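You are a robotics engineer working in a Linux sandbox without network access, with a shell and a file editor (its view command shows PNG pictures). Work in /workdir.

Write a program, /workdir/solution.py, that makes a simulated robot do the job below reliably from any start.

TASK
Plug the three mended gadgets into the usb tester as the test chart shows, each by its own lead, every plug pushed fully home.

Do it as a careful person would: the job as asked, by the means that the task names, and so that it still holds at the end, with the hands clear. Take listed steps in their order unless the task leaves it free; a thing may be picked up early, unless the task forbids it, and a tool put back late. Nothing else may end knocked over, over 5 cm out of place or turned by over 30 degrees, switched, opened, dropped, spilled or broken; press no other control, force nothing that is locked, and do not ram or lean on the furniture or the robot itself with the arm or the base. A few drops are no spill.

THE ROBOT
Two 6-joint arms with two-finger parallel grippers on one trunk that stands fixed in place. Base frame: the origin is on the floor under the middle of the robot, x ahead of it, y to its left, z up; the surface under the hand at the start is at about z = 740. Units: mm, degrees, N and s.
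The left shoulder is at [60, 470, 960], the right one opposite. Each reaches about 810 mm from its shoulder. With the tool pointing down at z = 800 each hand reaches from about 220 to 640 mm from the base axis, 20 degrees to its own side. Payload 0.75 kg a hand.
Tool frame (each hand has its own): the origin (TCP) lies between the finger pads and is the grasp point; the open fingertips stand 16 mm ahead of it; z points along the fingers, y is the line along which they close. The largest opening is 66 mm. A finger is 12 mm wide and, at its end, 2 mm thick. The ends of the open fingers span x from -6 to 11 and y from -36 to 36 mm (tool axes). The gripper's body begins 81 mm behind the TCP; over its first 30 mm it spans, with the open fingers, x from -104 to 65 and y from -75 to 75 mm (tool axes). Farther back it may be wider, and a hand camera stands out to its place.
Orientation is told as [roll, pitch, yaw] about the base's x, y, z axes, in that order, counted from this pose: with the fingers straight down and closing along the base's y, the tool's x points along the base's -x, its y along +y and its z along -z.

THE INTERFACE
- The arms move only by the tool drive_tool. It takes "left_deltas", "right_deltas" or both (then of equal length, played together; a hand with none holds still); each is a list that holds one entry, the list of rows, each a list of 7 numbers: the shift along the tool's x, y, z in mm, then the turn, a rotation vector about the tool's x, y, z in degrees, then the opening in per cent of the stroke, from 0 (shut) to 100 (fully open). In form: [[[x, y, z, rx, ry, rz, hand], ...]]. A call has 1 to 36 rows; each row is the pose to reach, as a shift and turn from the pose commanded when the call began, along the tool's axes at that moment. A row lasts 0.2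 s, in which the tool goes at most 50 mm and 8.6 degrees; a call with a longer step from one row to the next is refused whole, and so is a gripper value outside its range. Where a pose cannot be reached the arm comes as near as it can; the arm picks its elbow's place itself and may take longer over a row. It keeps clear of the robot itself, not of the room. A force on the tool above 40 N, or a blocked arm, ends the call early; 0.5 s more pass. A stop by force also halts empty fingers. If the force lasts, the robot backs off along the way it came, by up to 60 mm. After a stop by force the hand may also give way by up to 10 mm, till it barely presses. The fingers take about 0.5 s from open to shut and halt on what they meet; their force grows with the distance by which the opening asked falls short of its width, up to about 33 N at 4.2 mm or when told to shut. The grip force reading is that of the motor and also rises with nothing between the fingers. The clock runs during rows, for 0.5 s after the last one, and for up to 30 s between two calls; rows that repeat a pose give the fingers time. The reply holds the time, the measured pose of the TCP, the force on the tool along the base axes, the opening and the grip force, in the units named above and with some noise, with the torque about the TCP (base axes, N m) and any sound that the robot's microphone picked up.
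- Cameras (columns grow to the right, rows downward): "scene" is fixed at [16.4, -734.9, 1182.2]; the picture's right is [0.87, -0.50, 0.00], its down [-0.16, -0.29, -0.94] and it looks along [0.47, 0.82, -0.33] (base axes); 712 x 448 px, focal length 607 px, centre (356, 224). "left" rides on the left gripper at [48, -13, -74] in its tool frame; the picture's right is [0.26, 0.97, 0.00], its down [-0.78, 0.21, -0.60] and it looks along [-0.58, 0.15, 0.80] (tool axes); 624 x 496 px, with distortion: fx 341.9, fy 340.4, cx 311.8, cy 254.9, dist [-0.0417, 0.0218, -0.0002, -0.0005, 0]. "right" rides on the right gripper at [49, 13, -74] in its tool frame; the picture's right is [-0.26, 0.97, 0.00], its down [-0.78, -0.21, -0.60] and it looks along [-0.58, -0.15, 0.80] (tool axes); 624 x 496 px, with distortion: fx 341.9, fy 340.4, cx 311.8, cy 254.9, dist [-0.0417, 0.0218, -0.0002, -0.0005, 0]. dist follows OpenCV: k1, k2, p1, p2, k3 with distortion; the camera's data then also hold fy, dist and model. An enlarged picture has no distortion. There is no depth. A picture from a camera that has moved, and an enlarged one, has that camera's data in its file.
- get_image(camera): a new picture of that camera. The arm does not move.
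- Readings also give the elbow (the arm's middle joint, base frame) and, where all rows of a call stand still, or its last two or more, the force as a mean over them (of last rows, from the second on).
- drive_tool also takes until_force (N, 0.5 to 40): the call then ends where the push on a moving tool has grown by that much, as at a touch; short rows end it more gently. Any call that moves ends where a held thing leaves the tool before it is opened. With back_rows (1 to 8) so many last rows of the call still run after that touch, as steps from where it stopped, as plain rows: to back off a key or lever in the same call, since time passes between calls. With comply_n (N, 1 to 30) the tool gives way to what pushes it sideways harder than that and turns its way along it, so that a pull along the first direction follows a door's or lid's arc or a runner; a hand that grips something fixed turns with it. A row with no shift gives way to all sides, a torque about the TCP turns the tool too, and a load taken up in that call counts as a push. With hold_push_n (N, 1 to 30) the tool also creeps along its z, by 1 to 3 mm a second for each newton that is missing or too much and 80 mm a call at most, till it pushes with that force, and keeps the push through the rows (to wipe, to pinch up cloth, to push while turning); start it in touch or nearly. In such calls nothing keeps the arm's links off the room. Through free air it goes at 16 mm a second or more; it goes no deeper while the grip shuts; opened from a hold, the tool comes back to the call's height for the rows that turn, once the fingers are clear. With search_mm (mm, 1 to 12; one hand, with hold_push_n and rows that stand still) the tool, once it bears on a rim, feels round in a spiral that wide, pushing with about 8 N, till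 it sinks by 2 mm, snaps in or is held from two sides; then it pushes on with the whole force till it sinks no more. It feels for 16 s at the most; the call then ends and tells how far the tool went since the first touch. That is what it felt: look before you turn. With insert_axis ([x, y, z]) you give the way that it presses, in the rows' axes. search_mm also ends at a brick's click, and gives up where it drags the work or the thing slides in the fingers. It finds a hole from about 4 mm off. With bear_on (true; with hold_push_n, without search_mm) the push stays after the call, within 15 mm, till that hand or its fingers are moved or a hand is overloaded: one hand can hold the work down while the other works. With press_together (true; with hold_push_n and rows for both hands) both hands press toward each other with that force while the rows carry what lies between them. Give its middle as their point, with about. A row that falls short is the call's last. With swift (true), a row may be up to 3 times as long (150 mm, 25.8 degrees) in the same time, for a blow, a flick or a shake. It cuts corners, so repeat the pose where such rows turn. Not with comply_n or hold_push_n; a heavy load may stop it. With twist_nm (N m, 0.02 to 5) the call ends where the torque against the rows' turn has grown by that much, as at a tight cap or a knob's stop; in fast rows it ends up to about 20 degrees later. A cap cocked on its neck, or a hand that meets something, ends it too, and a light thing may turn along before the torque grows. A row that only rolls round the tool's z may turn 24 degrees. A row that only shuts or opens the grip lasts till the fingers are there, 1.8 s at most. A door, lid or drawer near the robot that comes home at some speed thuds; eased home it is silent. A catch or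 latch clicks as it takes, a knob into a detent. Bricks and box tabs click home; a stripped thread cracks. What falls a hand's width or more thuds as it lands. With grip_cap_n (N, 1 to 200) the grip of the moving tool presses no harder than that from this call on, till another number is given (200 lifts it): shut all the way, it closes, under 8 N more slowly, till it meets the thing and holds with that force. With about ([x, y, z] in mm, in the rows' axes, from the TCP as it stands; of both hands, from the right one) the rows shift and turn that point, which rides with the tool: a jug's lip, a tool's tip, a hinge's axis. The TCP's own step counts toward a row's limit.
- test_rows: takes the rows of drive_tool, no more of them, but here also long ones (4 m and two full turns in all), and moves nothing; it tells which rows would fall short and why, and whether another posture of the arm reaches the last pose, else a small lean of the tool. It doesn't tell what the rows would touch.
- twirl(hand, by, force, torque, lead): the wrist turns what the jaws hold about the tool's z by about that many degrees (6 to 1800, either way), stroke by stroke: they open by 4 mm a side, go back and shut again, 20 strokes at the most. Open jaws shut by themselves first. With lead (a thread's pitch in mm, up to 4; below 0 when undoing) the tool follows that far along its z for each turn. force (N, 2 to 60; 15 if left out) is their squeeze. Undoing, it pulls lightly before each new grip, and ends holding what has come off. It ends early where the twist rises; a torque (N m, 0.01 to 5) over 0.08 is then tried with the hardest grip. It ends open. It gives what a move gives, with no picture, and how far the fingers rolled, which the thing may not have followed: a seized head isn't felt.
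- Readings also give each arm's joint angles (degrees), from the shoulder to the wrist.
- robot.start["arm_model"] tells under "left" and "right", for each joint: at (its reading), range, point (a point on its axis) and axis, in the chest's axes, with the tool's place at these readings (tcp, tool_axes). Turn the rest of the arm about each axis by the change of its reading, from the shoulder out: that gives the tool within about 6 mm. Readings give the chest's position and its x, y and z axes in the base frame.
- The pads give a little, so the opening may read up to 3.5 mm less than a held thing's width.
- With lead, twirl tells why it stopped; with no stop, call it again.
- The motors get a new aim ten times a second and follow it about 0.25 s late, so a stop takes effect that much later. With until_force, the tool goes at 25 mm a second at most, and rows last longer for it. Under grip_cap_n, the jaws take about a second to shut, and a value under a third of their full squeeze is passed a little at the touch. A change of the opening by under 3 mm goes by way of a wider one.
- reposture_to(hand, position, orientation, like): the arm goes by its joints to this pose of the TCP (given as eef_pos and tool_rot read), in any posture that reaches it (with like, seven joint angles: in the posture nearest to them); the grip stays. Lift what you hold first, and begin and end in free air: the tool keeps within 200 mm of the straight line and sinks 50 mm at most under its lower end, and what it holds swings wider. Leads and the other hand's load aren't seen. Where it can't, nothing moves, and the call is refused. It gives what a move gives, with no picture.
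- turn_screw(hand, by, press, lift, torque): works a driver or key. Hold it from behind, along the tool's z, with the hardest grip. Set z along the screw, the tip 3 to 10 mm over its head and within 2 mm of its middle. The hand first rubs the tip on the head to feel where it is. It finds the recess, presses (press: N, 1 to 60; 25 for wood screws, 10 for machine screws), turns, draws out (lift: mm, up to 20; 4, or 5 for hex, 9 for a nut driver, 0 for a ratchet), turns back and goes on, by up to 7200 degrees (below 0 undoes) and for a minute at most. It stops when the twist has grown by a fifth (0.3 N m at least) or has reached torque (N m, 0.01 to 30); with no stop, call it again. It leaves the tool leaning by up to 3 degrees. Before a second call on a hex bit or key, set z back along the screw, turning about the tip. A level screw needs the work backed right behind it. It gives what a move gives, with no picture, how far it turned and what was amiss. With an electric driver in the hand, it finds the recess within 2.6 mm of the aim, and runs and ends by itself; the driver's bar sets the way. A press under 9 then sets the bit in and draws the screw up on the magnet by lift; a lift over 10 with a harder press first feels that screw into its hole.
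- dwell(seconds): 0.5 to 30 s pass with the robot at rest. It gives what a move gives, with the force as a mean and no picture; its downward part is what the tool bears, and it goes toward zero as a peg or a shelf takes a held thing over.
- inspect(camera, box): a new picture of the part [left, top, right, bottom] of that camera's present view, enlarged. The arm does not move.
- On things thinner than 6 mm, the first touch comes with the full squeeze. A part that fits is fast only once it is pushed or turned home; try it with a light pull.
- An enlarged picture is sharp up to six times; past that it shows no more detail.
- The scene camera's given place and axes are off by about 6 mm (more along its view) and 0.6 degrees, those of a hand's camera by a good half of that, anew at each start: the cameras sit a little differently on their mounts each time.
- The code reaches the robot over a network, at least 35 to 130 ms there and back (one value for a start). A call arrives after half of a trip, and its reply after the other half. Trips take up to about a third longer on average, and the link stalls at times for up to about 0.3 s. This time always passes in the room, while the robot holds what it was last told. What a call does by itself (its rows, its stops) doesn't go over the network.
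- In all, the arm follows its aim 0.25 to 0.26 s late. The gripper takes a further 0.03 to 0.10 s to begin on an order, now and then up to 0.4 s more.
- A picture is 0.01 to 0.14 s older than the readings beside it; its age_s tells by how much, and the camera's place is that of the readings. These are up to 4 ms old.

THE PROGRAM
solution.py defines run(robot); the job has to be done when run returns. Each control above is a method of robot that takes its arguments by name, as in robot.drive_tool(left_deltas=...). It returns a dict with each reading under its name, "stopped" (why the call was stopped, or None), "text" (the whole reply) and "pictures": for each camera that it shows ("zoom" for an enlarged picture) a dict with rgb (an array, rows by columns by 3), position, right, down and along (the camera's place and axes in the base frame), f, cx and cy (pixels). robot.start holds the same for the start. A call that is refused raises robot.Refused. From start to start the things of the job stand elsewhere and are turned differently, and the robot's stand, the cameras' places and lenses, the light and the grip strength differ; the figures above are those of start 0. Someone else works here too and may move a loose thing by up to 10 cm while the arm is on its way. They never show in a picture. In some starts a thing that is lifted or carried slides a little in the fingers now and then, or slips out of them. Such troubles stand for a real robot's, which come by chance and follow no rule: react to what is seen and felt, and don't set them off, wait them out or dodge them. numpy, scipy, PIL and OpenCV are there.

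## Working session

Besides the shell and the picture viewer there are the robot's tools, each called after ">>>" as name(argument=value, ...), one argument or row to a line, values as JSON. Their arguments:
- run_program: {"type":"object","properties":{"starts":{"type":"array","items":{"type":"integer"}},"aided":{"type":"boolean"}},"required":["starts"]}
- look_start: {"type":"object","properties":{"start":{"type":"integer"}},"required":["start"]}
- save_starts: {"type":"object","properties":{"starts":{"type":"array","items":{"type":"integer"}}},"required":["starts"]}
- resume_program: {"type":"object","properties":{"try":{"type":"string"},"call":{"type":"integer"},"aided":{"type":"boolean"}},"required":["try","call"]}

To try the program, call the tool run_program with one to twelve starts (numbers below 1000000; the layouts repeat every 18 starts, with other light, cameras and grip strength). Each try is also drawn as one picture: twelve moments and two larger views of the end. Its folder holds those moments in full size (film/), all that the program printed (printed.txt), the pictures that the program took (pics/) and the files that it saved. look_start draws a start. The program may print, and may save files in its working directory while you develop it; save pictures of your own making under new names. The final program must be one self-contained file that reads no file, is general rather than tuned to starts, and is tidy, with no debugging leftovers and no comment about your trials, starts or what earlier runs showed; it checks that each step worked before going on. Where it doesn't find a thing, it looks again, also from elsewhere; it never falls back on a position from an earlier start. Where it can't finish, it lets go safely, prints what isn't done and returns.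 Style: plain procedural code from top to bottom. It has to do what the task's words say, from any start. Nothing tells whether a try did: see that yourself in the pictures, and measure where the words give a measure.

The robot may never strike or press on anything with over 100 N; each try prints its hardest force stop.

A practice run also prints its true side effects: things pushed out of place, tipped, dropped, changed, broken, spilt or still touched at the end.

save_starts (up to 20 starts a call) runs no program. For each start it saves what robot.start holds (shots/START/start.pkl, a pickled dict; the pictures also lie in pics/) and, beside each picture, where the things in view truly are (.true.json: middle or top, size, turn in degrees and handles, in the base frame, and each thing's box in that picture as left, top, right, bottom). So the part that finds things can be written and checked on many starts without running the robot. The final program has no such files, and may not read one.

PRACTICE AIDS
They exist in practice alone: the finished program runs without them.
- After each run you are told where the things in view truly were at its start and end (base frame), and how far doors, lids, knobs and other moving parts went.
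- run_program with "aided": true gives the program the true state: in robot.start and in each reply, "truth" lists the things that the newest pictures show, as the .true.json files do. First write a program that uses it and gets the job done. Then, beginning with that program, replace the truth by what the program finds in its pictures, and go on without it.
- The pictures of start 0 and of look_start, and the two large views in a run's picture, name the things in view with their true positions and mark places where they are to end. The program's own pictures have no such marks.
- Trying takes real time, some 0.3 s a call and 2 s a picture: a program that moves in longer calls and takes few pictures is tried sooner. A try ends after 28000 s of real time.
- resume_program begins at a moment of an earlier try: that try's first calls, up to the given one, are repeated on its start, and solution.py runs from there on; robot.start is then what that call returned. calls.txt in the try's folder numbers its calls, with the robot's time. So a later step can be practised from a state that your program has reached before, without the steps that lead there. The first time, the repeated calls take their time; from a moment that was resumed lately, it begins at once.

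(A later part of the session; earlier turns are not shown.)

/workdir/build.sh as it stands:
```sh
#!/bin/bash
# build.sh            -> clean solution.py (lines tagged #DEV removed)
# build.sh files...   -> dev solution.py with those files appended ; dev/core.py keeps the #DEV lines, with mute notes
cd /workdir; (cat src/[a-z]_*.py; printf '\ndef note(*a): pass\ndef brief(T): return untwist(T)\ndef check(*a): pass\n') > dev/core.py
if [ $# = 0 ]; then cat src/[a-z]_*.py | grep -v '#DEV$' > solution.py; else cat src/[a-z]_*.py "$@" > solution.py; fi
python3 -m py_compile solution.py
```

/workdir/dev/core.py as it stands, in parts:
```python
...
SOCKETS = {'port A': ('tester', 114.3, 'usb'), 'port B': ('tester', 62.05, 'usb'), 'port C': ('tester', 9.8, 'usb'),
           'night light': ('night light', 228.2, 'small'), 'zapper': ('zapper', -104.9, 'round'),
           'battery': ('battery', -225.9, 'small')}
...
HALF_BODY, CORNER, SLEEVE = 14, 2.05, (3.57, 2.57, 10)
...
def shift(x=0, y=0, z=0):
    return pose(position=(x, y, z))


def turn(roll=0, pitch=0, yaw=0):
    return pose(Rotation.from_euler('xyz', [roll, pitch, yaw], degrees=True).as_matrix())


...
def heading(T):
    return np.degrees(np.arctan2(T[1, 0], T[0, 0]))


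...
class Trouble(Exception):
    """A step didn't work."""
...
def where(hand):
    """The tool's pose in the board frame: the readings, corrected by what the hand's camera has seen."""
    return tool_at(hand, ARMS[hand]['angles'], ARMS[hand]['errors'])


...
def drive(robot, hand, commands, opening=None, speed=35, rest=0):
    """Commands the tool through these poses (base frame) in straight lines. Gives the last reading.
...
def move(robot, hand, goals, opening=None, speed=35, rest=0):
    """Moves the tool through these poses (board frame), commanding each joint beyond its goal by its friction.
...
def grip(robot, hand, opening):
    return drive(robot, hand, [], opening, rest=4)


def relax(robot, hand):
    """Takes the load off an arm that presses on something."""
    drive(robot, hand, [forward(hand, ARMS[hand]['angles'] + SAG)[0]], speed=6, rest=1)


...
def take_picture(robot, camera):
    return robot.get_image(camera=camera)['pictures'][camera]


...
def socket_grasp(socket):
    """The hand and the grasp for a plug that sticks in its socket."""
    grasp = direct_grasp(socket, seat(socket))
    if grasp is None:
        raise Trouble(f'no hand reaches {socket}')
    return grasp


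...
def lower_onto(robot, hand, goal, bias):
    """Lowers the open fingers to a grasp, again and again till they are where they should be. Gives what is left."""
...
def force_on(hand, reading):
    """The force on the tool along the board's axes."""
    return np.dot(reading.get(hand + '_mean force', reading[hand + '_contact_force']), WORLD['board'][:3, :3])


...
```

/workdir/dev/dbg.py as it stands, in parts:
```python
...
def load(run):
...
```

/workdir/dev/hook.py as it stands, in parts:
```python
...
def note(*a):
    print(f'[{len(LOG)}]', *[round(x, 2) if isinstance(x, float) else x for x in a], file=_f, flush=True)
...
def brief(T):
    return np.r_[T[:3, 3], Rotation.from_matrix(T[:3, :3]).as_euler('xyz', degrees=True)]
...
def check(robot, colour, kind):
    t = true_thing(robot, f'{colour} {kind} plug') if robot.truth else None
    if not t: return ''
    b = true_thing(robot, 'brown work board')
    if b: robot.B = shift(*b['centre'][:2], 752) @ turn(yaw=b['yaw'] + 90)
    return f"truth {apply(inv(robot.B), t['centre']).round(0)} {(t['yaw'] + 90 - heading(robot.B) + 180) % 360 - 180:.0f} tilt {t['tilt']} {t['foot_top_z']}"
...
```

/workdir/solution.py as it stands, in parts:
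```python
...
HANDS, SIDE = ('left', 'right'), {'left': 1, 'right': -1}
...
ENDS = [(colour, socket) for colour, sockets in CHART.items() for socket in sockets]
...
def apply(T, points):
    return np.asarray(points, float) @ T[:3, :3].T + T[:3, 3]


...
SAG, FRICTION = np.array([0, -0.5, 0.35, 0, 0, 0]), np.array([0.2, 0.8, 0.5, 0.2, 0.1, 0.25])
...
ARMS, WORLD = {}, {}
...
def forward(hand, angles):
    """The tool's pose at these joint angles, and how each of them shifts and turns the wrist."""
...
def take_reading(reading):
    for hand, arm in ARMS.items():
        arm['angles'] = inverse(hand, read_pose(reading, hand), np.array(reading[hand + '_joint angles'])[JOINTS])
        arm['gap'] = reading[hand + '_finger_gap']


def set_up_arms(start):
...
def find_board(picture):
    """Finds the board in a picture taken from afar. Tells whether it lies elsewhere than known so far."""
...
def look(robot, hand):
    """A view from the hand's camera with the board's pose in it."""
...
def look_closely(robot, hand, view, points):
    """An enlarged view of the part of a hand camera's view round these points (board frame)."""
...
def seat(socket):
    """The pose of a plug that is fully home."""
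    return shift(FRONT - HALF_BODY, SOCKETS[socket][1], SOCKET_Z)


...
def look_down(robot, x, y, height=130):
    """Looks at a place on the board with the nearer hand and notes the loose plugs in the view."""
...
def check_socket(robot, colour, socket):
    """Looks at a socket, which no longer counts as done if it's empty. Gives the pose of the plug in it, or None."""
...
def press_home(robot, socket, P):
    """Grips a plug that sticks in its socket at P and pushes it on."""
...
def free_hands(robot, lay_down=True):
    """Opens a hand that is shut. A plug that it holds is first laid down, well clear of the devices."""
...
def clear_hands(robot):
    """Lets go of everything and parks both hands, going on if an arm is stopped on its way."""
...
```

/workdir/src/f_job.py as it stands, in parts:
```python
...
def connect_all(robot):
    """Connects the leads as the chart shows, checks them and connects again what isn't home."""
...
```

```bash
cd /workdir && tail -25 runs/019_start129/calls.txt; grep -l "start.pkl" dev/*.py | tr '\n' ' '; sed -n 1,60p dev/e3.py; grep -n "#DEV" src/f_job.py | cut -c1-260
```

```text
212 480.6 s drive_tool
213 482.0 s drive_tool
214 483.4 s drive_tool
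215 484.8 s drive_tool
216 486.2 s drive_tool
217 487.4 s drive_tool
218 488.9 s drive_tool
219 490.3 s drive_tool
220 491.7 s drive_tool
221 493.3 s drive_tool
222 495.1 s drive_tool
223 498.0 s drive_tool
224 498.1 s get_image
225 501.2 s drive_tool
226 501.3 s get_image
227 508.5 s drive_tool
228 508.6 s get_image
229 517.8 s drive_tool
230 521.6 s drive_tool
231 521.7 s get_image
232 530.0 s drive_tool
233 530.1 s get_image
234 533.5 s drive_tool
235 533.5 s get_image
236 536.6 s drive_tool
dev/col.py dev/t10.py dev/t11.py dev/t17.py dev/t2.py dev/u5.py dev/u6.py dev/u7.py dev/u8.py dev/x8.py dev/x9.py dev/y1.py dev/y2.py dev/y3.py dev/y5.py def run(robot):
    init(robot)
    T={t['name']:t for t in robot.start['truth']}
    b,B=board(T)
    W=lambda *p: b+B@np.array(p,float)
    import io,contextlib
    with contextlib.redirect_stdout(io.StringIO()):
      move(robot,'right',[330,-330,1000],rot([0,0,0]))
      for h,y in (('left',150),('right',-130)):
        move(robot,h,W(-90,y,120),rot([0,0,0]))
        for g in (100,55,22):
            move(robot,h,W(-80,y,50),rot([0,0,0]),g=g,hold=2); shot(robot,h,f'fing{g}')
        move(robot,h,W(-20,y-10,50),rot([0,-35,0]),g=100)
        keep(None,'ident')
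        p=W(0,y-10,45); move(robot,h,p); LOG[-1]=(('id',p),LOG[-1][1])
        for ax in range(3):
            for s in [2,4,6,8,10,8,6,4,2,0,-2,-4,-6,-8,-10,-8,-6,-4,-2,0]:
                q=p+s*np.eye(3)[ax]; move(robot,h,q); LOG[-1]=(('id',q),LOG[-1][1])
        move(robot,h,p+[0,0,30]); move(robot,h,p); LOG[-1]=(('id',p),LOG[-1][1])
        for k in range(8): keep(robot.dwell(seconds=1),('id',p))
        shot(robot,h,'pitched')
        move(robot,h,W(-60,y,120))
        if h=='left': move(robot,h,[330,330,1000],rot([0,0,0]))
    LOG.append(('start',robot.start))
    dump()
39:        note('  mount', hand, view['fingers']['share'], ARMS[hand]['mount'][:3, 3] - ARMS[hand]['given mount'][:3, 3])  #DEV
45:            note('  saw', colour, kind, float(score), brief(P), check(robot, colour, kind))  #DEV
101:    note('  held', ARMS[hand]['gap'], round(close['held']['share'], 2), 'slip', brief(inv(held) @ ARMS[hand]['mount'] @ close['held']['pose']))  #DEV
112:        note('  down', miss)  #DEV
130:        note('  close', float(score), P is not None and brief(P), check(robot, colour, kind), 'bias', bias)  #DEV
137:        note('  WIDE', ARMS[hand]['gap'])  #DEV
183:        note('  push', at, round(friction[0] - force[0], 1), WORLD['snapped'] and 'snap', round(norm(force)))  #DEV
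192:            note('  more', (where(hand) @ tip)[:3, 3], round(friction[0] - force[0], 1), round(norm(force)))  #DEV
211:        note('  reach', wrist_distance(hand, seat(socket) @ inv(held)), hand_is_clear(seat(socket) @ inv(held), PLUGS[kind][0], 0.5), posture(hand, seat(socket) @ inv(held)), brief(inv(held) @ DOWN), ARMS[hand]['errors'])  #DEV
215:        note('  standoff', socket, 'mouth', (inv(close['board']) @ close['hole']['pose'])[:3, 3] - seat(socket)[:3, 3] - [14, 0, 0], round(close['hole']['share'], 2), 'bias', bias, 'step', step)  #DEV
236:            note('  poke', difference(where(hand) @ tip, mouth), force_on(hand, reading).round())  #DEV
293:            note('DIRECT', colour, socket, hand, brief(G @ DOWN)[4], wrist_distance(hand, P @ G), wrist_distance(hand, seat(socket) @ G))  #DEV
301:        note('RELAY', colour, socket, hand, brief(G @ DOWN), brief(Q))  #DEV
320:            note('TROUBLE', trouble)  #DEV
324:            note('DONE', colour, socket, robot.last['t'])  #DEV
341:                note('TROUBLE', trouble)  #DEV
```

```bash
cd /workdir && cat > dev/z1.py <<'EOF'

def trial(robot):
    start = pickle.load(open('/workdir/shots/129/start.pkl', 'rb'))
    set_up_arms(start)
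    WORLD.update(plugs={}, tried=set(), done={s for _, s in ENDS}, snapped=False, latched=6)
    find_board(start['pictures']['scene'])
    r = robot.dwell(seconds=0.5); take_reading(r)
    for h in HANDS:
        ARMS[h]['command'] = forward(h, ARMS[h]['angles'] + SAG)[0]
        ARMS[h]['opening'] = ARMS[h]['gap']
    look_down(robot, -90, 100, 150)
    def truth():
        for t in robot.truth:
            if 'usb' in t['name']: note('   ', t)
    for k in range(3):
        P = check_socket(robot, 'black', 'port B')
        note('SEEN', brief(P)); truth()
        view = look(robot, 'left'); look_closely(robot, 'left', view, apply(seat('port B'), [(-20, 0, 0), (20, 0, 0)]))
        if k == 2: break
        WORLD['snapped'] = k == 1
        press_home(robot, 'port B', P)
        free_hands(robot, lay_down=False)
    clear_hands(robot)
EOF
./build.sh dev/hook.py dev/z1.py
```

```text
(no output)
```

>>> resume_program(
  try="019_start129",
  call=228,
  aided=true,
)

```text
start 129: the program ran to its end; ended at 632 s after 46 calls; force stops 0; side effects: none; picture: runs/022_start129/film.png
truly, at the start (base frame, mm): white lead middle [314.0, -30.0, 754.0]; white small plug middle [317.0, 165.0, 757.0], turned -1.0 degrees; white usb plug middle [311.0, -227.0, 757.0], turned 179.0 degrees; orange lead middle [363.0, -61.0, 754.0]; orange usb plug middle [366.0, 150.0, 757.0], turned -1.0 degrees; orange small plug middle [361.0, -271.0, 757.0], turned 179.0 degrees; black lead middle [413.0, -42.0, 754.0]; black usb plug middle [416.0, 155.0, 757.0], turned -1.0 degrees; black round plug middle [411.0, -239.0, 758.0], turned 179.0 degrees; wooden night light middle [542.0, 174.0, 806.0], turned -91.0 degrees; usb tester middle [544.0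, 8.0, 787.0], turned -91.0 degrees; brown work board middle [449.0, -52.0, 752.0], turned -91.0 degrees; pocket bug zapper middle [542.0, -159.0, 804.0], turned -91.0 degrees; green football shirt middle [502.0, 367.0, 776.0]; white wash tub middle [500.0, 365.0, 775.0], turned -90.0 degrees; blue battery pack middle [541.0, -280.0, 778.0], turned -91.0 degrees
truly, at the end (base frame, mm): white lead middle [392.0, 124.0, 768.0]; white small plug middle [494.0, 174.0, 786.0], turned -91.0 degrees; white usb plug middle [493.0, 60.0, 785.0], turned -91.0 degrees; orange lead middle [395.0, -156.0, 768.0]; orange usb plug middle [492.0, -44.0, 785.0], turned -90.0 degrees; orange small plug middle [488.0, -279.0, 786.0], turned -91.0 degrees; black lead middle [395.0, -74.0, 767.0]; black usb plug middle [493.0, 8.0, 785.0], turned -91.0 degrees; black round plug middle [491.0, -158.0, 786.0], turned -91.0 degrees; folded blue shirt middle [391.0, -475.0, 771.0], turned -89.0 degrees; folded blue shirt middle [390.0, -483.0, 750.0], turned -91.0 degrees; green football shirt middle [502.0, 367.0, 776.0]; white wash tub middle [500.0, 365.0, 775.0], turned -90.0 degrees; blue battery pack middle [543.0, -280.0, 778.0], turned -91.0 degrees; wooden night light middle [545.0, 174.0, 806.0], turned -91.0 degrees; pocket bug zapper middle [545.0, -158.0, 804.0], turned -91.0 degrees
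```

```bash
cd /workdir && cp dev/clean_2.py solution.py && cut -c1-260 runs/022_start129/log.txt; ls runs/022_start129/pics | grep png | tr '\n' ' '
```

```text
[3]   look left 0.61 319 jump 13.6
[3]   mount left 0.8091329 [-5.55 -1.41  4.8 ]
[5]   look left 0.35 118 jump 4.8
[5]   in socket port B 0.56 [ 2.47 -0.63 -1.15  0.4  -6.06  0.18]
[5] SEEN [43.47 61.42 32.35  0.39 -6.06  0.15]
[5]     {'name': 'white usb plug', 'centre': [493.0, 60.0, 785.0], 'size': [16.0, 11.0, 47.0], 'yaw': -91.0, 'tilt': 92, 'foot_top_z': [779.0, 792.0]}
[5]     {'name': 'orange usb plug', 'centre': [492.0, -43.0, 785.0], 'size': [16.0, 11.0, 47.0], 'yaw': -90.0, 'tilt': 91, 'foot_top_z': [779.0, 792.0]}
[5]     {'name': 'black usb plug', 'centre': [493.0, 8.0, 786.0], 'size': [16.0, 11.0, 47.0], 'yaw': -91.0, 'tilt': 91, 'foot_top_z': [780.0, 791.0]}
[5]     {'name': 'usb tester', 'centre': [547.0, 8.0, 787.0], 'size': [170.0, 80.0, 70.0], 'yaw': -91.0, 'tilt': 0, 'foot_top_z': [752.0, 822.0]}
[6]   look left 0.35 120 jump 0.4
[9]   down [-1.98  2.08 -9.96  0.9   0.56 -0.15]
[10]   down [-0.67  2.81 -4.77  0.63 -0.03  0.33]
[11]   down [-1.   -0.87 -1.55 -0.13  0.23 -0.24]
[12]   down [ 0.56 -0.04 -2.37  0.22 -0.14  0.1 ]
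[13]   down [-1.41  0.29 -3.34 -0.04  0.22 -0.15]
[14]   push [66.47 61.42 32.35] 0.0 False 5
[15]   push [66.45 61.47 32.34] 3.7 False 13
[16]   push [66.92 61.55 32.12] 7.6 False 19
[17]   push [66.98 61.51 31.98] 10.8 False 24
[18]   push [67.17 61.45 31.87] 14.2 False 29
[19]   push [67.12 61.02 31.7 ] 16.2 False 31
[20]   push [67.17 60.97 31.56] 16.6 False 32
[21]   push [67.41 60.85 31.19] 18.4 False 34
[26]   look left 0.38 131 jump 0.4
[26]   in socket port B 0.58 [-0.41 -1.2   0.03 -0.18 -0.21  0.23]
[26] SEEN [40.59 60.85 33.53 -0.18 -0.21  0.23]
[26]     {'name': 'white usb plug', 'centre': [493.0, 60.0, 785.0], 'size': [16.0, 11.0, 47.0], 'yaw': -91.0, 'tilt': 92, 'foot_top_z': [779.0, 792.0]}
[26]     {'name': 'orange usb plug', 'centre': [492.0, -44.0, 785.0], 'size': [16.0, 11.0, 47.0], 'yaw': -90.0, 'tilt': 91, 'foot_top_z': [779.0, 792.0]}
[26]     {'name': 'black usb plug', 'centre': [493.0, 8.0, 786.0], 'size': [16.0, 11.0, 47.0], 'yaw': -91.0, 'tilt': 91, 'foot_top_z': [780.0, 792.0]}
[26]     {'name': 'usb tester', 'centre': [547.0, 8.0, 787.0], 'size': [170.0, 80.0, 70.0], 'yaw': -91.0, 'tilt': 0, 'foot_top_z': [752.0, 822.0]}
[27]   look left 0.38 128 jump 0.4
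[30]   down [ -3.85   0.46 -11.11   0.86   0.42  -0.18]
[31]   down [-0.29  2.12 -4.85  0.76  0.34  0.01]
[32]   down [ 0.21  1.17 -3.33  0.07 -0.11  0.03]
[33]   down [-0.37  1.47 -4.    0.07  0.2   0.21]
[34]   down [ 1.11 -1.95 -1.4  -0.5  -0.02 -0.03]
[35]   push [63.59 60.85 33.53] 0.0 snap 6
[36]   more [63.57 60.88 33.51] 2.0 12
[37]   more [63.57 60.88 33.51] 2.6 13
[38]   more [63.65 60.92 33.5 ] 5.8 19
[43]   look left 0.38 131 jump 0.4
[43]   in socket port B 0.55 [ 1.83 -0.98 -1.21  0.23 -5.9  -0.31]
[43] SEEN [42.83 61.07 32.29  0.25 -5.9  -0.33]
[43]     {'name': 'white usb plug', 'centre': [493.0, 60.0, 785.0], 'size': [16.0, 11.0, 47.0], 'yaw': -91.0, 'tilt': 92, 'foot_top_z': [779.0, 792.0]}
[43]     {'name': 'orange usb plug', 'centre': [492.0, -44.0, 785.0], 'size': [16.0, 11.0, 47.0], 'yaw': -90.0, 'tilt': 91, 'foot_top_z': [779.0, 792.0]}
[43]     {'name': 'black usb plug', 'centre': [493.0, 8.0, 785.0], 'size': [16.0, 11.0, 47.0], 'yaw': -91.0, 'tilt': 92, 'foot_top_z': [779.0, 792.0]}
[43]     {'name': 'usb tester', 'centre': [547.0, 8.0, 787.0], 'size': [170.0, 80.0, 70.0], 'yaw': -91.0, 'tilt': 0, 'foot_top_z': [752.0, 822.0]}
[44]   look left 0.38 131 jump 0.3
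[46] END 631.6 111.29 40.36
270_left.png 273_left.png 275_left.png 276_left.png 277_zoom.png 298_left.png 299_left.png 300_zoom.png 316_left.png 317_left.png 318_zoom.png 
```

```bash
cd /workdir && cat > dev/z2.py <<'EOF'

def trial(robot):
    start = pickle.load(open('/workdir/shots/129/start.pkl', 'rb'))
    set_up_arms(start)
    WORLD.update(plugs={}, tried=set(), done={s for _, s in ENDS}, snapped=False, latched=6)
    find_board(start['pictures']['scene'])
    r = robot.dwell(seconds=0.5); take_reading(r)
    for h in HANDS:
        ARMS[h]['command'] = forward(h, ARMS[h]['angles'] + SAG)[0]
        ARMS[h]['opening'] = ARMS[h]['gap']
    look_down(robot, -90, 100, 150)
    def truth(tag):
        for t in robot.truth:
            if 'black usb' in t['name'] or 'tester' in t['name']: note(tag, t['name'], t['centre'], t['yaw'], t['tilt'])
    hand, G = socket_grasp('port B')
    P = check_socket(robot, 'black', 'port B'); note('SEEN', brief(P)); truth('first')
    S = seat('port B')
    move(robot, hand, [shift(z=25) @ S @ G], speed=15)
    lower_onto(robot, hand, S @ G, np.array([0, 0, 8., 0, 0, 0]))
    grip(robot, hand, 0)
    C = ARMS[hand]['command'].copy()
    Pv = WORLD['board'] @ S @ shift(HALF_BODY + 4)
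    Pv = shift(*(C[:3, 3] - (WORLD['board'] @ S @ G)[:3, 3])) @ Pv
    for a in (-3, -6, -9, -12):
        r = drive(robot, hand, [Pv @ turn(yaw=a) @ inv(Pv) @ C], speed=3, rest=3)
        take_picture(robot, hand); note(a, r.get('heard'), force_on(hand, r), r[hand + '_wrist_torque']); truth('turned')
    relax(robot, hand)
    free_hands(robot, lay_down=False)
    P = check_socket(robot, 'black', 'port B'); note('SEEN', P is not None and brief(P)); truth('released')
    view = look(robot, 'left'); look_closely(robot, 'left', view, apply(seat('port B'), [(-20, 0, 0), (20, 0, 0)]))
    WORLD['snapped'] = WORLD['latched'] >= 6
    press_home(robot, 'port B', P)
    free_hands(robot, lay_down=False)
    P = check_socket(robot, 'black', 'port B'); note('SEEN', P is not None and brief(P)); truth('pressed')
    view = look(robot, 'left'); look_closely(robot, 'left', view, apply(seat('port B'), [(-20, 0, 0), (20, 0, 0)]))
    clear_hands(robot)
EOF
./build.sh dev/hook.py dev/z2.py
```

```text
(no output)
```

>>> resume_program(
  try="019_start129",
  call=228,
  aided=true,
)

```text
start 129: the program ran to its end; ended at 618 s after 46 calls; force stops 0; side effects: none; picture: runs/023_start129/film.png
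truly, at the start (base frame, mm): white lead middle [314.0, -30.0, 754.0]; white small plug middle [317.0, 165.0, 757.0], turned -1.0 degrees; white usb plug middle [311.0, -227.0, 757.0], turned 179.0 degrees; orange lead middle [363.0, -61.0, 754.0]; orange usb plug middle [366.0, 150.0, 757.0], turned -1.0 degrees; orange small plug middle [361.0, -271.0, 757.0], turned 179.0 degrees; black lead middle [413.0, -42.0, 754.0]; black usb plug middle [416.0, 155.0, 757.0], turned -1.0 degrees; black round plug middle [411.0, -239.0, 758.0], turned 179.0 degrees; wooden night light middle [542.0, 174.0, 806.0], turned -91.0 degrees; usb tester middle [544.0, 8.0, 787.0], turned -91.0 degrees; brown work board middle [449.0, -52.0, 752.0], turned -91.0 degrees; pocket bug zapper middle [542.0, -159.0, 804.0], turned -91.0 degrees; green football shirt middle [502.0, 367.0, 776.0]; white wash tub middle [500.0, 365.0, 775.0], turned -90.0 degrees; blue battery pack middle [541.0, -280.0, 778.0], turned -91.0 degrees
truly, at the end (base frame, mm): white lead middle [392.0, 124.0, 768.0]; white small plug middle [494.0, 174.0, 786.0], turned -91.0 degrees; white usb plug middle [493.0, 60.0, 785.0], turned -91.0 degrees; orange lead middle [395.0, -155.0, 767.0]; orange usb plug middle [492.0, -43.0, 785.0], turned -90.0 degrees; orange small plug middle [487.0, -279.0, 786.0], turned -91.0 degrees; black lead middle [395.0, -73.0, 768.0]; black usb plug middle [492.0, 8.0, 786.0], turned -91.0 degrees; black round plug middle [491.0, -157.0, 786.0], turned -91.0 degrees; folded blue shirt middle [391.0, -475.0, 771.0], turned -89.0 degrees; folded blue shirt middle [390.0, -483.0, 750.0], turned -91.0 degrees; green football shirt middle [502.0, 367.0, 776.0]; white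 wash tub middle [500.0, 365.0, 775.0], turned -90.0 degrees; blue battery pack middle [543.0, -280.0, 778.0], turned -91.0 degrees; wooden night light middle [545.0, 174.0, 806.0], turned -90.0 degrees; pocket bug zapper middle [545.0, -158.0, 804.0], turned -91.0 degrees
```

```bash
cd /workdir && cp dev/clean_2.py solution.py && R=$(ls -d runs/* | tail -1); echo $R; cut -c1-200 $R/log.txt
```

```text
runs/023_start129
[3]   look left 0.62 321 jump 13.7
[3]   mount left 0.8163859 [-5.48 -1.43  4.64]
[5]   look left 0.37 123 jump 4.5
[5]   in socket port B 0.53 [ 2.43 -0.49 -1.22 -0.1  -5.71  0.43]
[5] SEEN [43.43 61.56 32.28 -0.12 -5.71  0.44]
[5] first black usb plug [493.0, 8.0, 786.0] -91.0 91
[5] first usb tester [547.0, 8.0, 787.0] -91.0 0
[7]   down [-2.56  2.   -2.29  1.02  0.15 -0.26]
[8]   down [-0.82  1.23 -2.88  0.22  0.42  0.13]
[9]   down [ 0.85  0.77 -2.48  0.33 -0.07  0.2 ]
[10]   down [-0.55  0.56 -2.57  0.06  0.31  0.02]
[11]   down [ 0.76 -0.45 -2.7  -0.01  0.   -0.13]
[14] -3 None [ 3.1  -6.41  4.62] [0.01, -0.06, 0.24]
[14] turned black usb plug [493.0, 9.0, 785.0] -93.0 91
[14] turned usb tester [547.0, 8.0, 787.0] -91.0 0
[16] -6 None [ 1.12 -4.56  4.69] [0.07, -0.1, 0.29]
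[16] turned black usb plug [492.0, 10.0, 785.0] -95.0 91
[16] turned usb tester [547.0, 8.0, 787.0] -91.0 0
[18] -9 None [ 1.45 -5.    4.58] [0.04, -0.03, 0.28]
[18] turned black usb plug [492.0, 11.0, 785.0] -98.0 92
[18] turned usb tester [547.0, 8.0, 787.0] -91.0 0
[20] -12 None [-1.88 -2.    5.98] [0.16, -0.09, 0.39]
[20] turned black usb plug [492.0, 12.0, 785.0] -101.0 92
[20] turned usb tester [547.0, 8.0, 787.0] -91.0 0
[25]   look left 0.36 118 jump 0.4
[25]   in socket port B 0.47 [-1.15  1.81  0.02 -0.07 -0.31 -8.55]
[25] SEEN [39.85 63.86 33.52 -0.04 -0.31 -8.55]
[25] released black usb plug [492.0, 11.0, 786.0] -99.0 91
[25] released usb tester [547.0, 8.0, 787.0] -91.0 0
[26]   look left 0.36 117 jump 0.3
[29]   down [ -1.81   1.77 -10.31   1.01   0.3   -0.03]
[30]   down [-1.6   0.61 -4.84  0.27  0.49  0.  ]
[31]   down [ 0.13 -0.25 -0.81 -0.09 -0.13  0.02]
[32]   push [62.85 63.86 33.52] 0.0 snap 8
[33]   more [62.87 63.81 33.53] -3.3 6
[34]   more [62.92 63.86 33.49] -1.3 10
[35]   more [63.02 63.78 33.41] 1.4 14
[36]   more [63.03 63.7  33.33] 3.5 17
[37]   more [62.98 63.54 33.18] 3.7 16
[38]   more [63.38 63.22 33.07] 5.5 19
[43]   look left 0.38 131 jump 0.4
[43]   in socket port B 0.61 [-1.14 -0.62  0.1  -0.17 -0.3  -0.67]
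[43] SEEN [39.86 61.43 33.6  -0.17 -0.3  -0.67]
[43] pressed black usb plug [492.0, 8.0, 786.0] -91.0 90
[43] pressed usb tester [547.0, 8.0, 787.0] -91.0 0
[44]   look left 0.37 128 jump 0.0
[46] END 618.3 105.97 34.31
```

```bash
cd /workdir && rm -rf src_v4 && cp -r src src_v4 && grep -n "def press_home" -A 12 src/f_job.py && grep -n "def check_all" -A 18 src/f_job.py && cat dev/faults2.py && grep -n "def check_socket" -A 18 src/f_job.py | cut -c1-220
```

```text
263:def press_home(robot, socket, P):
264-    """Grips a plug that sticks in its socket at P and pushes it on."""
265-    kind, (hand, G) = SOCKETS[socket][2], socket_grasp(socket)
266-    upright = shift(*P[:3, 3])
267-    move(robot, hand, [shift(z=25) @ upright @ G], speed=15)
268-    lower_onto(robot, hand, upright @ G, np.zeros(6))
269-    friction = force_on(hand, grip(robot, hand, 0)) - [4, 0, 0]
270-    push_home(robot, hand, kind, inv(where(hand)) @ upright @ shift(HALF_BODY + PLUGS[kind][2]), friction)
271-
272-
273-def free_hands(robot, lay_down=True):
274-    """Opens a hand that is shut. A plug that it holds is first laid down, well clear of the devices."""
275-    for hand in HANDS:
328:def check_all(robot):
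329-    """Looks at each socket. If more plugs were heard to come loose than are missing, presses them till all is well."""
330-    for pressing in (False, True):
331-        for colour, socket in sorted(ENDS, key=lambda end: -SOCKETS[end[1]][1]):
332-            if socket not in WORLD['done'] or pressing and WORLD['latched'] >= len(WORLD['done']):
333-                continue
334-            WORLD['snapped'] = False
335-            try:
336-                P = check_socket(robot, colour, socket)
337-                if pressing and P is not None:
338-                    press_home(robot, socket, P)
339-            except Trouble as trouble:
340-                print(f'checking {socket}: {trouble}')
341-                note('TROUBLE', trouble)  #DEV
342-            free_hands(robot, lay_down=False)
343-
344-
345-def connect_all(robot):
346-    """Connects the leads as the chart shows, checks them and connects again what isn't home."""

# ---- development: pulls a seated plug part of the way or all the way out again
_free_hands = free_hands
PULL = {'done': False}
def free_hands(robot, lay_down=True):
    seed = int(abs(robot.start['left_eef_pos'][0] * 10 + robot.start['right_eef_pos'][1] * 1000))
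    count, far = (2, 4, 6)[seed % 3], (seed // 3) % 2
    for hand in HANDS:
        if not lay_down and not PULL['done'] and len(WORLD['done']) == count and ARMS[hand]['opening'] == 0:
            PULL['done'] = True
            for k in range(20):
                r = drive(robot, hand, [shift(*-1.5 * WORLD['board'][:3, 0]) @ ARMS[hand]['command']], speed=1.3, rest=2)
                if 'pop' in str(r.get('heard')): break
            relax(robot, hand)
            if far: move(robot, hand, [shift(-25) @ where(hand)], speed=5)
            note('PULLED', count, far, k, brief(where(hand) @ DOWN))
    return _free_hands(robot, lay_down)
246:def check_socket(robot, colour, socket):
247-    """Looks at a socket, which no longer counts as done if it's empty. Gives the pose of the plug in it, or None."""
248-    hand, G = socket_grasp(socket)
249-    above = shift(-40, 0, 45) @ seat(socket) @ G
250-    if norm(difference(where(hand), above)) < 50:
251-        move(robot, hand, [above], opening=OPEN, rest=1)
252-    else:
253-        go_to(robot, hand, [shift(z=30) @ above, above], opening=OPEN, rest=1)
254-    view = look(robot, hand)
255-    P = plug_in_socket(view, colour, socket)
256-    if P is None and socket in WORLD['done']:
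257-        close = look_closely(robot, hand, view, apply(seat(socket), [(HALF_BODY, 0, 0)]))
258-        if socket_in_view(close, socket) is not None:
259-            WORLD['done'].discard(socket)
260-    return P
261-
262-
263-def press_home(robot, socket, P):
264-    """Grips a plug that sticks in its socket at P and pushes it on."""
```

```bash
cd /workdir && python3 - <<'EOF'
import re
p='src/f_job.py'; s=open(p).read()
s=s.replace('''    """Grips a plug that sticks in its socket at P and pushes it on."""
    kind, (hand, G) = SOCKETS[socket][2], socket_grasp(socket)
    upright = shift(*P[:3, 3])
''','''    """Grips a plug that sticks in its socket at P, which turns it straight, and pushes it on."""
    kind, (hand, G) = SOCKETS[socket][2], socket_grasp(socket)
    upright = shift(*apply(P, [HALF_BODY, 0, 0])) @ shift(-HALF_BODY)
''')
old=s[s.index('def check_all(robot):'):s.index('def connect_all(robot):')]
new='''def recheck(robot, colour, socket, loose):
    """Looks at a plug that was home. Pushes it again if it may be loose, and lightly if it sits askew."""
    for pushes_left in (2, 1, 0):
        P = check_socket(robot, colour, socket)
        note('RECHECK', socket, loose, P is not None and round(heading(P), 1), check(robot, colour, SOCKETS[socket][2]))  #DEV
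        if P is None or not loose and abs(heading(P)) < 3:
            return
        if not pushes_left:
            raise Trouble(f'the plug still sits {abs(heading(P)):.0f} degrees askew')
        WORLD['snapped'], loose = not loose, False
        press_home(robot, socket, P)
        free_hands(robot, lay_down=False)


def check_all(robot):
    """Checks each socket. If more plugs were heard to come loose than are missing, pushes them till all is well."""
    for loose in (False, True):
        for colour, socket in sorted(ENDS, key=lambda end: -SOCKETS[end[1]][1]):
            if socket in WORLD['done'] and not (loose and WORLD['latched'] >= len(WORLD['done'])):
                try:
                    recheck(robot, colour, socket, loose)
                except Trouble as trouble:
                    print(f'checking {socket}: {trouble}')
                    note('TROUBLE', trouble)  #DEV
                    free_hands(robot, lay_down=False)


'''
s=s.replace(old,new); open(p,'w').write(s)
EOF
cat > dev/faults3.py <<'EOF'

# ---- development: turns each latched plug askew before letting go of it
_free_hands = free_hands
TURNED = set()
def free_hands(robot, lay_down=True):
    seed = int(abs(robot.start['left_eef_pos'][0] * 10 + robot.start['right_eef_pos'][1] * 1000))
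    for hand in HANDS:
        new = WORLD['done'] - TURNED
        if not lay_down and new and ARMS[hand]['opening'] == 0:
            socket = new.pop(); TURNED.add(socket)
            rng = np.random.default_rng(seed + len(TURNED))
            angle = rng.choice([-1, 1]) * rng.uniform(6, 10)
            C = ARMS[hand]['command'].copy()
            Pv = C @ inv(where(hand)) @ seat(socket) @ shift(HALF_BODY + 3)
            r = drive(robot, hand, [Pv @ turn(yaw=angle) @ inv(Pv) @ C], speed=3, rest=3)
            relax(robot, hand)
            note('TURNED', socket, round(angle, 1), r.get('heard'))
    return _free_hands(robot, lay_down)
EOF
./build.sh dev/hook.py dev/faults3.py
```

```text
(no output)
```

>>> run_program(
  starts=[130,131,132,133,134,135],
  aided=true,
)

```text
start 130: the program ran to its end; ended at 852 s after 400 calls; force stops 0; side effects: none; picture: runs/024_start130/film.png
truly, at the start (base frame, mm): white lead middle [289.0, -133.0, 754.0]; white small plug middle [293.0, 63.0, 757.0], turned -1.0 degrees; white usb plug middle [285.0, -329.0, 757.0], turned 179.0 degrees; orange lead middle [338.0, -164.0, 754.0]; orange usb plug middle [343.0, 48.0, 757.0], turned -1.0 degrees; orange small plug middle [335.0, -374.0, 757.0], turned 179.0 degrees; black lead middle [388.0, -144.0, 754.0]; black usb plug middle [393.0, 52.0, 757.0], turned -1.0 degrees; black round plug middle [385.0, -341.0, 758.0], turned 179.0 degrees; blue battery pack middle [514.0, -383.0, 778.0], turned -91.0 degrees; pocket bug zapper middle [517.0, -262.0, 804.0], turned -91.0 degrees; folded blue shirt middle [391.0, -575.0, 771.0], turned -89.0 degrees; wooden night light middle [518.0, 71.0, 806.0], turned -91.0 degrees; brown work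 board middle [424.0, -155.0, 752.0], turned -91.0 degrees; usb tester middle [520.0, -95.0, 787.0], turned -91.0 degrees; folded blue shirt middle [390.0, -583.0, 750.0], turned -91.0 degrees
truly, at the end (base frame, mm): white lead middle [368.0, 19.0, 769.0]; white small plug middle [469.0, 73.0, 785.0], turned -95.0 degrees; white usb plug middle [467.0, -44.0, 786.0], turned -85.0 degrees; orange lead middle [368.0, -261.0, 767.0]; orange usb plug middle [466.0, -148.0, 786.0], turned -86.0 degrees; orange small plug middle [460.0, -382.0, 785.0], turned -91.0 degrees; black lead middle [373.0, -167.0, 769.0]; black usb plug middle [467.0, -95.0, 786.0], turned -89.0 degrees; black round plug middle [464.0, -260.0, 786.0], turned -91.0 degrees; blue battery pack middle [517.0, -383.0, 778.0], turned -91.0 degrees; folded blue shirt middle [391.0, -575.0, 771.0], turned -89.0 degrees; pocket bug zapper middle [519.0, -261.0, 804.0], turned -91.0 degrees; green football shirt middle [502.0, 267.0, 776.0]; folded blue shirt middle [390.0, -583.0, 750.0], turned -91.0 degrees; white wash tub middle [500.0, 265.0, 775.0], turned -90.0 degrees; brown work board middle [426.0, -155.0, 752.0], turned -91.0 degrees
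black lead to zapper: the socket's mouth isn't to be seen
black lead to zapper: the socket's mouth isn't to be seen
checking port A: the plug still sits 8 degrees askew
checking port B: the plug still sits 6 degrees askew
checking port C: the plug still sits 5 degrees askew
All six plugs are home.

start 131: the program ran to its end; ended at 668 s after 297 calls; force stops 0; side effects: none; picture: runs/024_start131/film.png
truly, at the start (base frame, mm): white lead middle [348.0, -77.0, 754.0]; white small plug middle [355.0, 118.0, 757.0], turned -2.0 degrees; white usb plug middle [340.0, -273.0, 757.0], turned 178.0 degrees; orange lead middle [396.0, -109.0, 754.0]; orange usb plug middle [404.0, 102.0, 757.0], turned -2.0 degrees; orange small plug middle [389.0, -319.0, 757.0], turned 178.0 degrees; black lead middle [446.0, -91.0, 754.0]; black usb plug middle [454.0, 106.0, 757.0], turned -2.0 degrees; black round plug middle [440.0, -287.0, 758.0], turned 178.0 degrees; blue battery pack middle [568.0, -331.0, 778.0], turned -92.0 degrees; pocket bug zapper middle [573.0, -211.0, 804.0], turned -92.0 degrees; brown work board middle [482.0, -102.0, 752.0], turned -92.0 degrees; usb tester middle [579.0, -44.0, 787.0], turned -92.0 degrees; wooden night light middle [580.0, 122.0, 806.0], turned -92.0 degrees; folded blue shirt middle [441.0, -525.0, 771.0], turned -89.0 degrees; folded blue shirt middle [440.0, -533.0, 750.0], turned -91.0 degrees
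truly, at the end (base frame, mm): white lead middle [427.0, 73.0, 768.0]; white small plug middle [530.0, 125.0, 785.0], turned -92.0 degrees; white usb plug middle [527.0, 11.0, 786.0], turned -92.0 degrees; orange lead middle [424.0, -202.0, 768.0]; orange usb plug middle [523.0, -93.0, 786.0], turned -93.0 degrees; orange small plug middle [513.0, -330.0, 785.0], turned -93.0 degrees; black lead middle [426.0, -124.0, 767.0]; black usb plug middle [525.0, -41.0, 786.0], turned -92.0 degrees; folded blue shirt middle [441.0, -525.0, 771.0], turned -89.0 degrees; folded blue shirt middle [440.0, -533.0, 750.0], turned -91.0 degrees; green football shirt middle [552.0, 317.0, 776.0]; blue battery pack middle [569.0, -332.0, 778.0], turned -92.0 degrees; white wash tub middle [550.0, 315.0, 775.0], turned -90.0 degrees; pocket bug zapper middle [575.0, -210.0, 804.0], turned -92.0 degrees; brown work board middle [484.0, -102.0, 752.0], turned -92.0 degrees; wooden night light middle [582.0, 123.0, 806.0], turned -92.0 degrees
All six plugs are home.

start 132: the program ran to its end; ended at 530 s after 271 calls; force stops 0; side effects: none; picture: runs/024_start132/film.png
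truly, at the start (base frame, mm): white lead middle [293.0, -38.0, 754.0]; white small plug middle [289.0, 158.0, 757.0], turned 1.0 degrees; white usb plug middle [298.0, -234.0, 757.0], turned -179.0 degrees; orange lead middle [343.0, -67.0, 754.0]; orange usb plug middle [339.0, 145.0, 757.0], turned 1.0 degrees; orange small plug middle [349.0, -277.0, 757.0], turned -179.0 degrees; black lead middle [393.0, -45.0, 754.0]; black usb plug middle [389.0, 151.0, 757.0], turned 1.0 degrees; black round plug middle [398.0, -242.0, 758.0], turned -179.0 degrees; wooden night light middle [513.0, 176.0, 806.0], turned -89.0 degrees; usb tester middle [522.0, 10.0, 787.0], turned -89.0 degrees; brown work board middle [429.0, -54.0, 752.0], turned -89.0 degrees; pocket bug zapper middle [526.0, -157.0, 804.0], turned -89.0 degrees; green football shirt middle [502.0, 367.0, 776.0]; blue battery pack middle [529.0, -278.0, 778.0], turned -89.0 degrees; white wash tub middle [500.0, 365.0, 775.0], turned -90.0 degrees
truly, at the end (base frame, mm): white lead middle [364.0, 116.0, 768.0]; white small plug middle [464.0, 174.0, 785.0], turned -87.0 degrees; white usb plug middle [468.0, 59.0, 786.0], turned -88.0 degrees; orange lead middle [378.0, -162.0, 766.0]; orange usb plug middle [471.0, -44.0, 786.0], turned -87.0 degrees; orange small plug middle [475.0, -280.0, 785.0], turned -88.0 degrees; black lead middle [379.0, -66.0, 767.0]; black usb plug middle [469.0, 7.0, 785.0], turned -88.0 degrees; black round plug middle [473.0, -158.0, 786.0], turned -89.0 degrees; folded blue shirt middle [391.0, -475.0, 771.0], turned -89.0 degrees; folded blue shirt middle [390.0, -483.0, 750.0], turned -91.0 degrees; green football shirt middle [502.0, 367.0, 776.0]; white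 wash tub middle [500.0, 365.0, 775.0], turned -90.0 degrees; blue battery pack middle [531.0, -278.0, 778.0], turned -88.0 degrees; wooden night light middle [515.0, 176.0, 806.0], turned -88.0 degrees; pocket bug zapper middle [528.0, -157.0, 804.0], turned -89.0 degrees
All six plugs are home.

start 133: the program ran to its end; ended at 552 s after 272 calls; force stops 0; side effects: none; picture: runs/024_start133/film.png
truly, at the start (base frame, mm): white lead middle [317.0, -24.0, 754.0]; white small plug middle [321.0, 171.0, 757.0], turned -1.0 degrees; white usb plug middle [313.0, -220.0, 757.0], turned 179.0 degrees; orange lead middle [366.0, -55.0, 754.0]; orange usb plug middle [371.0, 156.0, 757.0], turned -1.0 degrees; orange small plug middle [362.0, -265.0, 757.0], turned 179.0 degrees; black lead middle [416.0, -36.0, 754.0]; black usb plug middle [421.0, 160.0, 757.0], turned -1.0 degrees; black round plug middle [413.0, -233.0, 758.0], turned 179.0 degrees; wooden night light middle [546.0, 179.0, 806.0], turned -91.0 degrees; usb tester middle [548.0, 13.0, 787.0], turned -91.0 degrees; brown work board middle [452.0, -47.0, 752.0], turned -91.0 degrees; blue battery pack middle [542.0, -275.0, 778.0], turned -91.0 degrees; pocket bug zapper middle [545.0, -154.0, 804.0], turned -91.0 degrees; folded blue shirt middle [391.0, -475.0, 771.0], turned -89.0 degrees; green football shirt middle [502.0, 367.0, 776.0]
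truly, at the end (base frame, mm): white lead middle [395.0, 131.0, 768.0]; white small plug middle [498.0, 180.0, 785.0], turned -94.0 degrees; white usb plug middle [495.0, 66.0, 786.0], turned -91.0 degrees; orange lead middle [396.0, -151.0, 767.0]; orange usb plug middle [494.0, -39.0, 786.0], turned -90.0 degrees; orange small plug middle [487.0, -275.0, 785.0], turned -91.0 degrees; black lead middle [400.0, -56.0, 767.0]; black usb plug middle [494.0, 14.0, 786.0], turned -92.0 degrees; black round plug middle [491.0, -152.0, 786.0], turned -92.0 degrees; folded blue shirt middle [391.0, -475.0, 771.0], turned -89.0 degrees; folded blue shirt middle [390.0, -483.0, 750.0], turned -91.0 degrees; green football shirt middle [502.0, 367.0, 776.0]; white wash tub middle [500.0, 365.0, 775.0], turned -90.0 degrees; blue battery pack middle [543.0, -275.0, 778.0], turned -91.0 degrees; wooden night light middle [549.0, 179.0, 806.0], turned -91.0 degrees; pocket bug zapper middle [546.0, -154.0, 804.0], turned -92.0 degrees
All six plugs are home.

start 134: the program ran to its end; ended at 552 s after 246 calls; force stops 0; side effects: none; picture: runs/024_start134/film.png
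truly, at the start (base frame, mm): white lead middle [305.0, -29.0, 754.0]; white small plug middle [312.0, 166.0, 757.0], turned -2.0 degrees; white usb plug middle [299.0, -225.0, 757.0], turned 178.0 degrees; orange lead middle [354.0, -61.0, 754.0]; orange usb plug middle [362.0, 151.0, 757.0], turned -2.0 degrees; orange small plug middle [347.0, -271.0, 757.0], turned 178.0 degrees; black lead middle [404.0, -42.0, 754.0]; black usb plug middle [412.0, 154.0, 757.0], turned -2.0 degrees; black round plug middle [398.0, -239.0, 758.0], turned 178.0 degrees; pocket bug zapper middle [531.0, -162.0, 804.0], turned -92.0 degrees; blue battery pack middle [527.0, -283.0, 778.0], turned -92.0 degrees; brown work board middle [440.0, -53.0, 752.0], turned -92.0 degrees; usb tester middle [537.0, 5.0, 787.0], turned -92.0 degrees; folded blue shirt middle [391.0, -475.0, 771.0], turned -89.0 degrees; wooden night light middle [538.0, 171.0, 806.0], turned -92.0 degrees; folded blue shirt middle [390.0, -483.0, 750.0], turned -91.0 degrees
truly, at the end (base frame, mm): white lead middle [385.0, 120.0, 768.0]; white small plug middle [488.0, 173.0, 785.0], turned -90.0 degrees; white usb plug middle [485.0, 59.0, 786.0], turned -92.0 degrees; orange lead middle [384.0, -154.0, 767.0]; orange usb plug middle [482.0, -45.0, 786.0], turned -93.0 degrees; orange small plug middle [473.0, -280.0, 785.0], turned -93.0 degrees; black lead middle [388.0, -63.0, 768.0]; black usb plug middle [484.0, 8.0, 786.0], turned -94.0 degrees; black round plug middle [478.0, -159.0, 786.0], turned -93.0 degrees; folded blue shirt middle [391.0, -475.0, 771.0], turned -89.0 degrees; folded blue shirt middle [390.0, -483.0, 750.0], turned -91.0 degrees; green football shirt middle [502.0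, 367.0, 776.0]; white wash tub middle [500.0, 365.0, 775.0], turned -90.0 degrees; blue battery pack middle [529.0, -283.0, 778.0], turned -92.0 degrees; wooden night light middle [539.0, 171.0, 806.0], turned -92.0 degrees; pocket bug zapper middle [533.0, -162.0, 804.0], turned -93.0 degrees
All six plugs are home.

start 135: the program ran to its end; ended at 624 s after 287 calls; force stops 0; side effects: none; picture: runs/024_start135/film.png
truly, at the start (base frame, mm): white lead middle [265.0, -133.0, 754.0]; white small plug middle [270.0, 62.0, 757.0], turned -1.0 degrees; white usb plug middle [261.0, -329.0, 757.0], turned 179.0 degrees; orange lead middle [314.0, -164.0, 754.0]; orange usb plug middle [319.0, 47.0, 757.0], turned -1.0 degrees; orange small plug middle [310.0, -374.0, 757.0], turned 179.0 degrees; black lead middle [364.0, -145.0, 754.0]; black usb plug middle [369.0, 51.0, 757.0], turned -1.0 degrees; black round plug middle [360.0, -342.0, 758.0], turned 179.0 degrees; wooden night light middle [495.0, 70.0, 806.0], turned -91.0 degrees; usb tester middle [496.0, -96.0, 787.0], turned -91.0 degrees; brown work board middle [400.0, -156.0, 752.0], turned -91.0 degrees; blue battery pack middle [490.0, -384.0, 778.0], turned -91.0 degrees; folded blue shirt middle [341.0, -575.0, 771.0], turned -89.0 degrees; pocket bug zapper middle [492.0, -263.0, 804.0], turned -91.0 degrees; green football shirt middle [452.0, 267.0, 776.0]
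truly, at the end (base frame, mm): white lead middle [344.0, 24.0, 769.0]; white small plug middle [446.0, 72.0, 785.0], turned -94.0 degrees; white usb plug middle [444.0, -43.0, 786.0], turned -91.0 degrees; orange lead middle [344.0, -260.0, 767.0]; orange usb plug middle [442.0, -148.0, 786.0], turned -87.0 degrees; orange small plug middle [434.0, -384.0, 785.0], turned -91.0 degrees; black lead middle [347.0, -174.0, 768.0]; black usb plug middle [443.0, -95.0, 786.0], turned -91.0 degrees; black round plug middle [440.0, -262.0, 786.0], turned -91.0 degrees; green football shirt middle [452.0, 267.0, 776.0]; blue battery pack middle [491.0, -384.0, 778.0], turned -91.0 degrees; folded blue shirt middle [341.0, -575.0, 771.0], turned -89.0 degrees; pocket bug zapper middle [495.0, -263.0, 804.0], turned -91.0 degrees; white wash tub middle [450.0, 265.0, 775.0], turned -90.0 degrees; folded blue shirt middle [340.0, -583.0, 750.0], turned -91.0 degrees; brown work board middle [402.0, -156.0, 752.0], turned -91.0 degrees
checking port C: the plug still sits 5 degrees askew
All six plugs are home.
```

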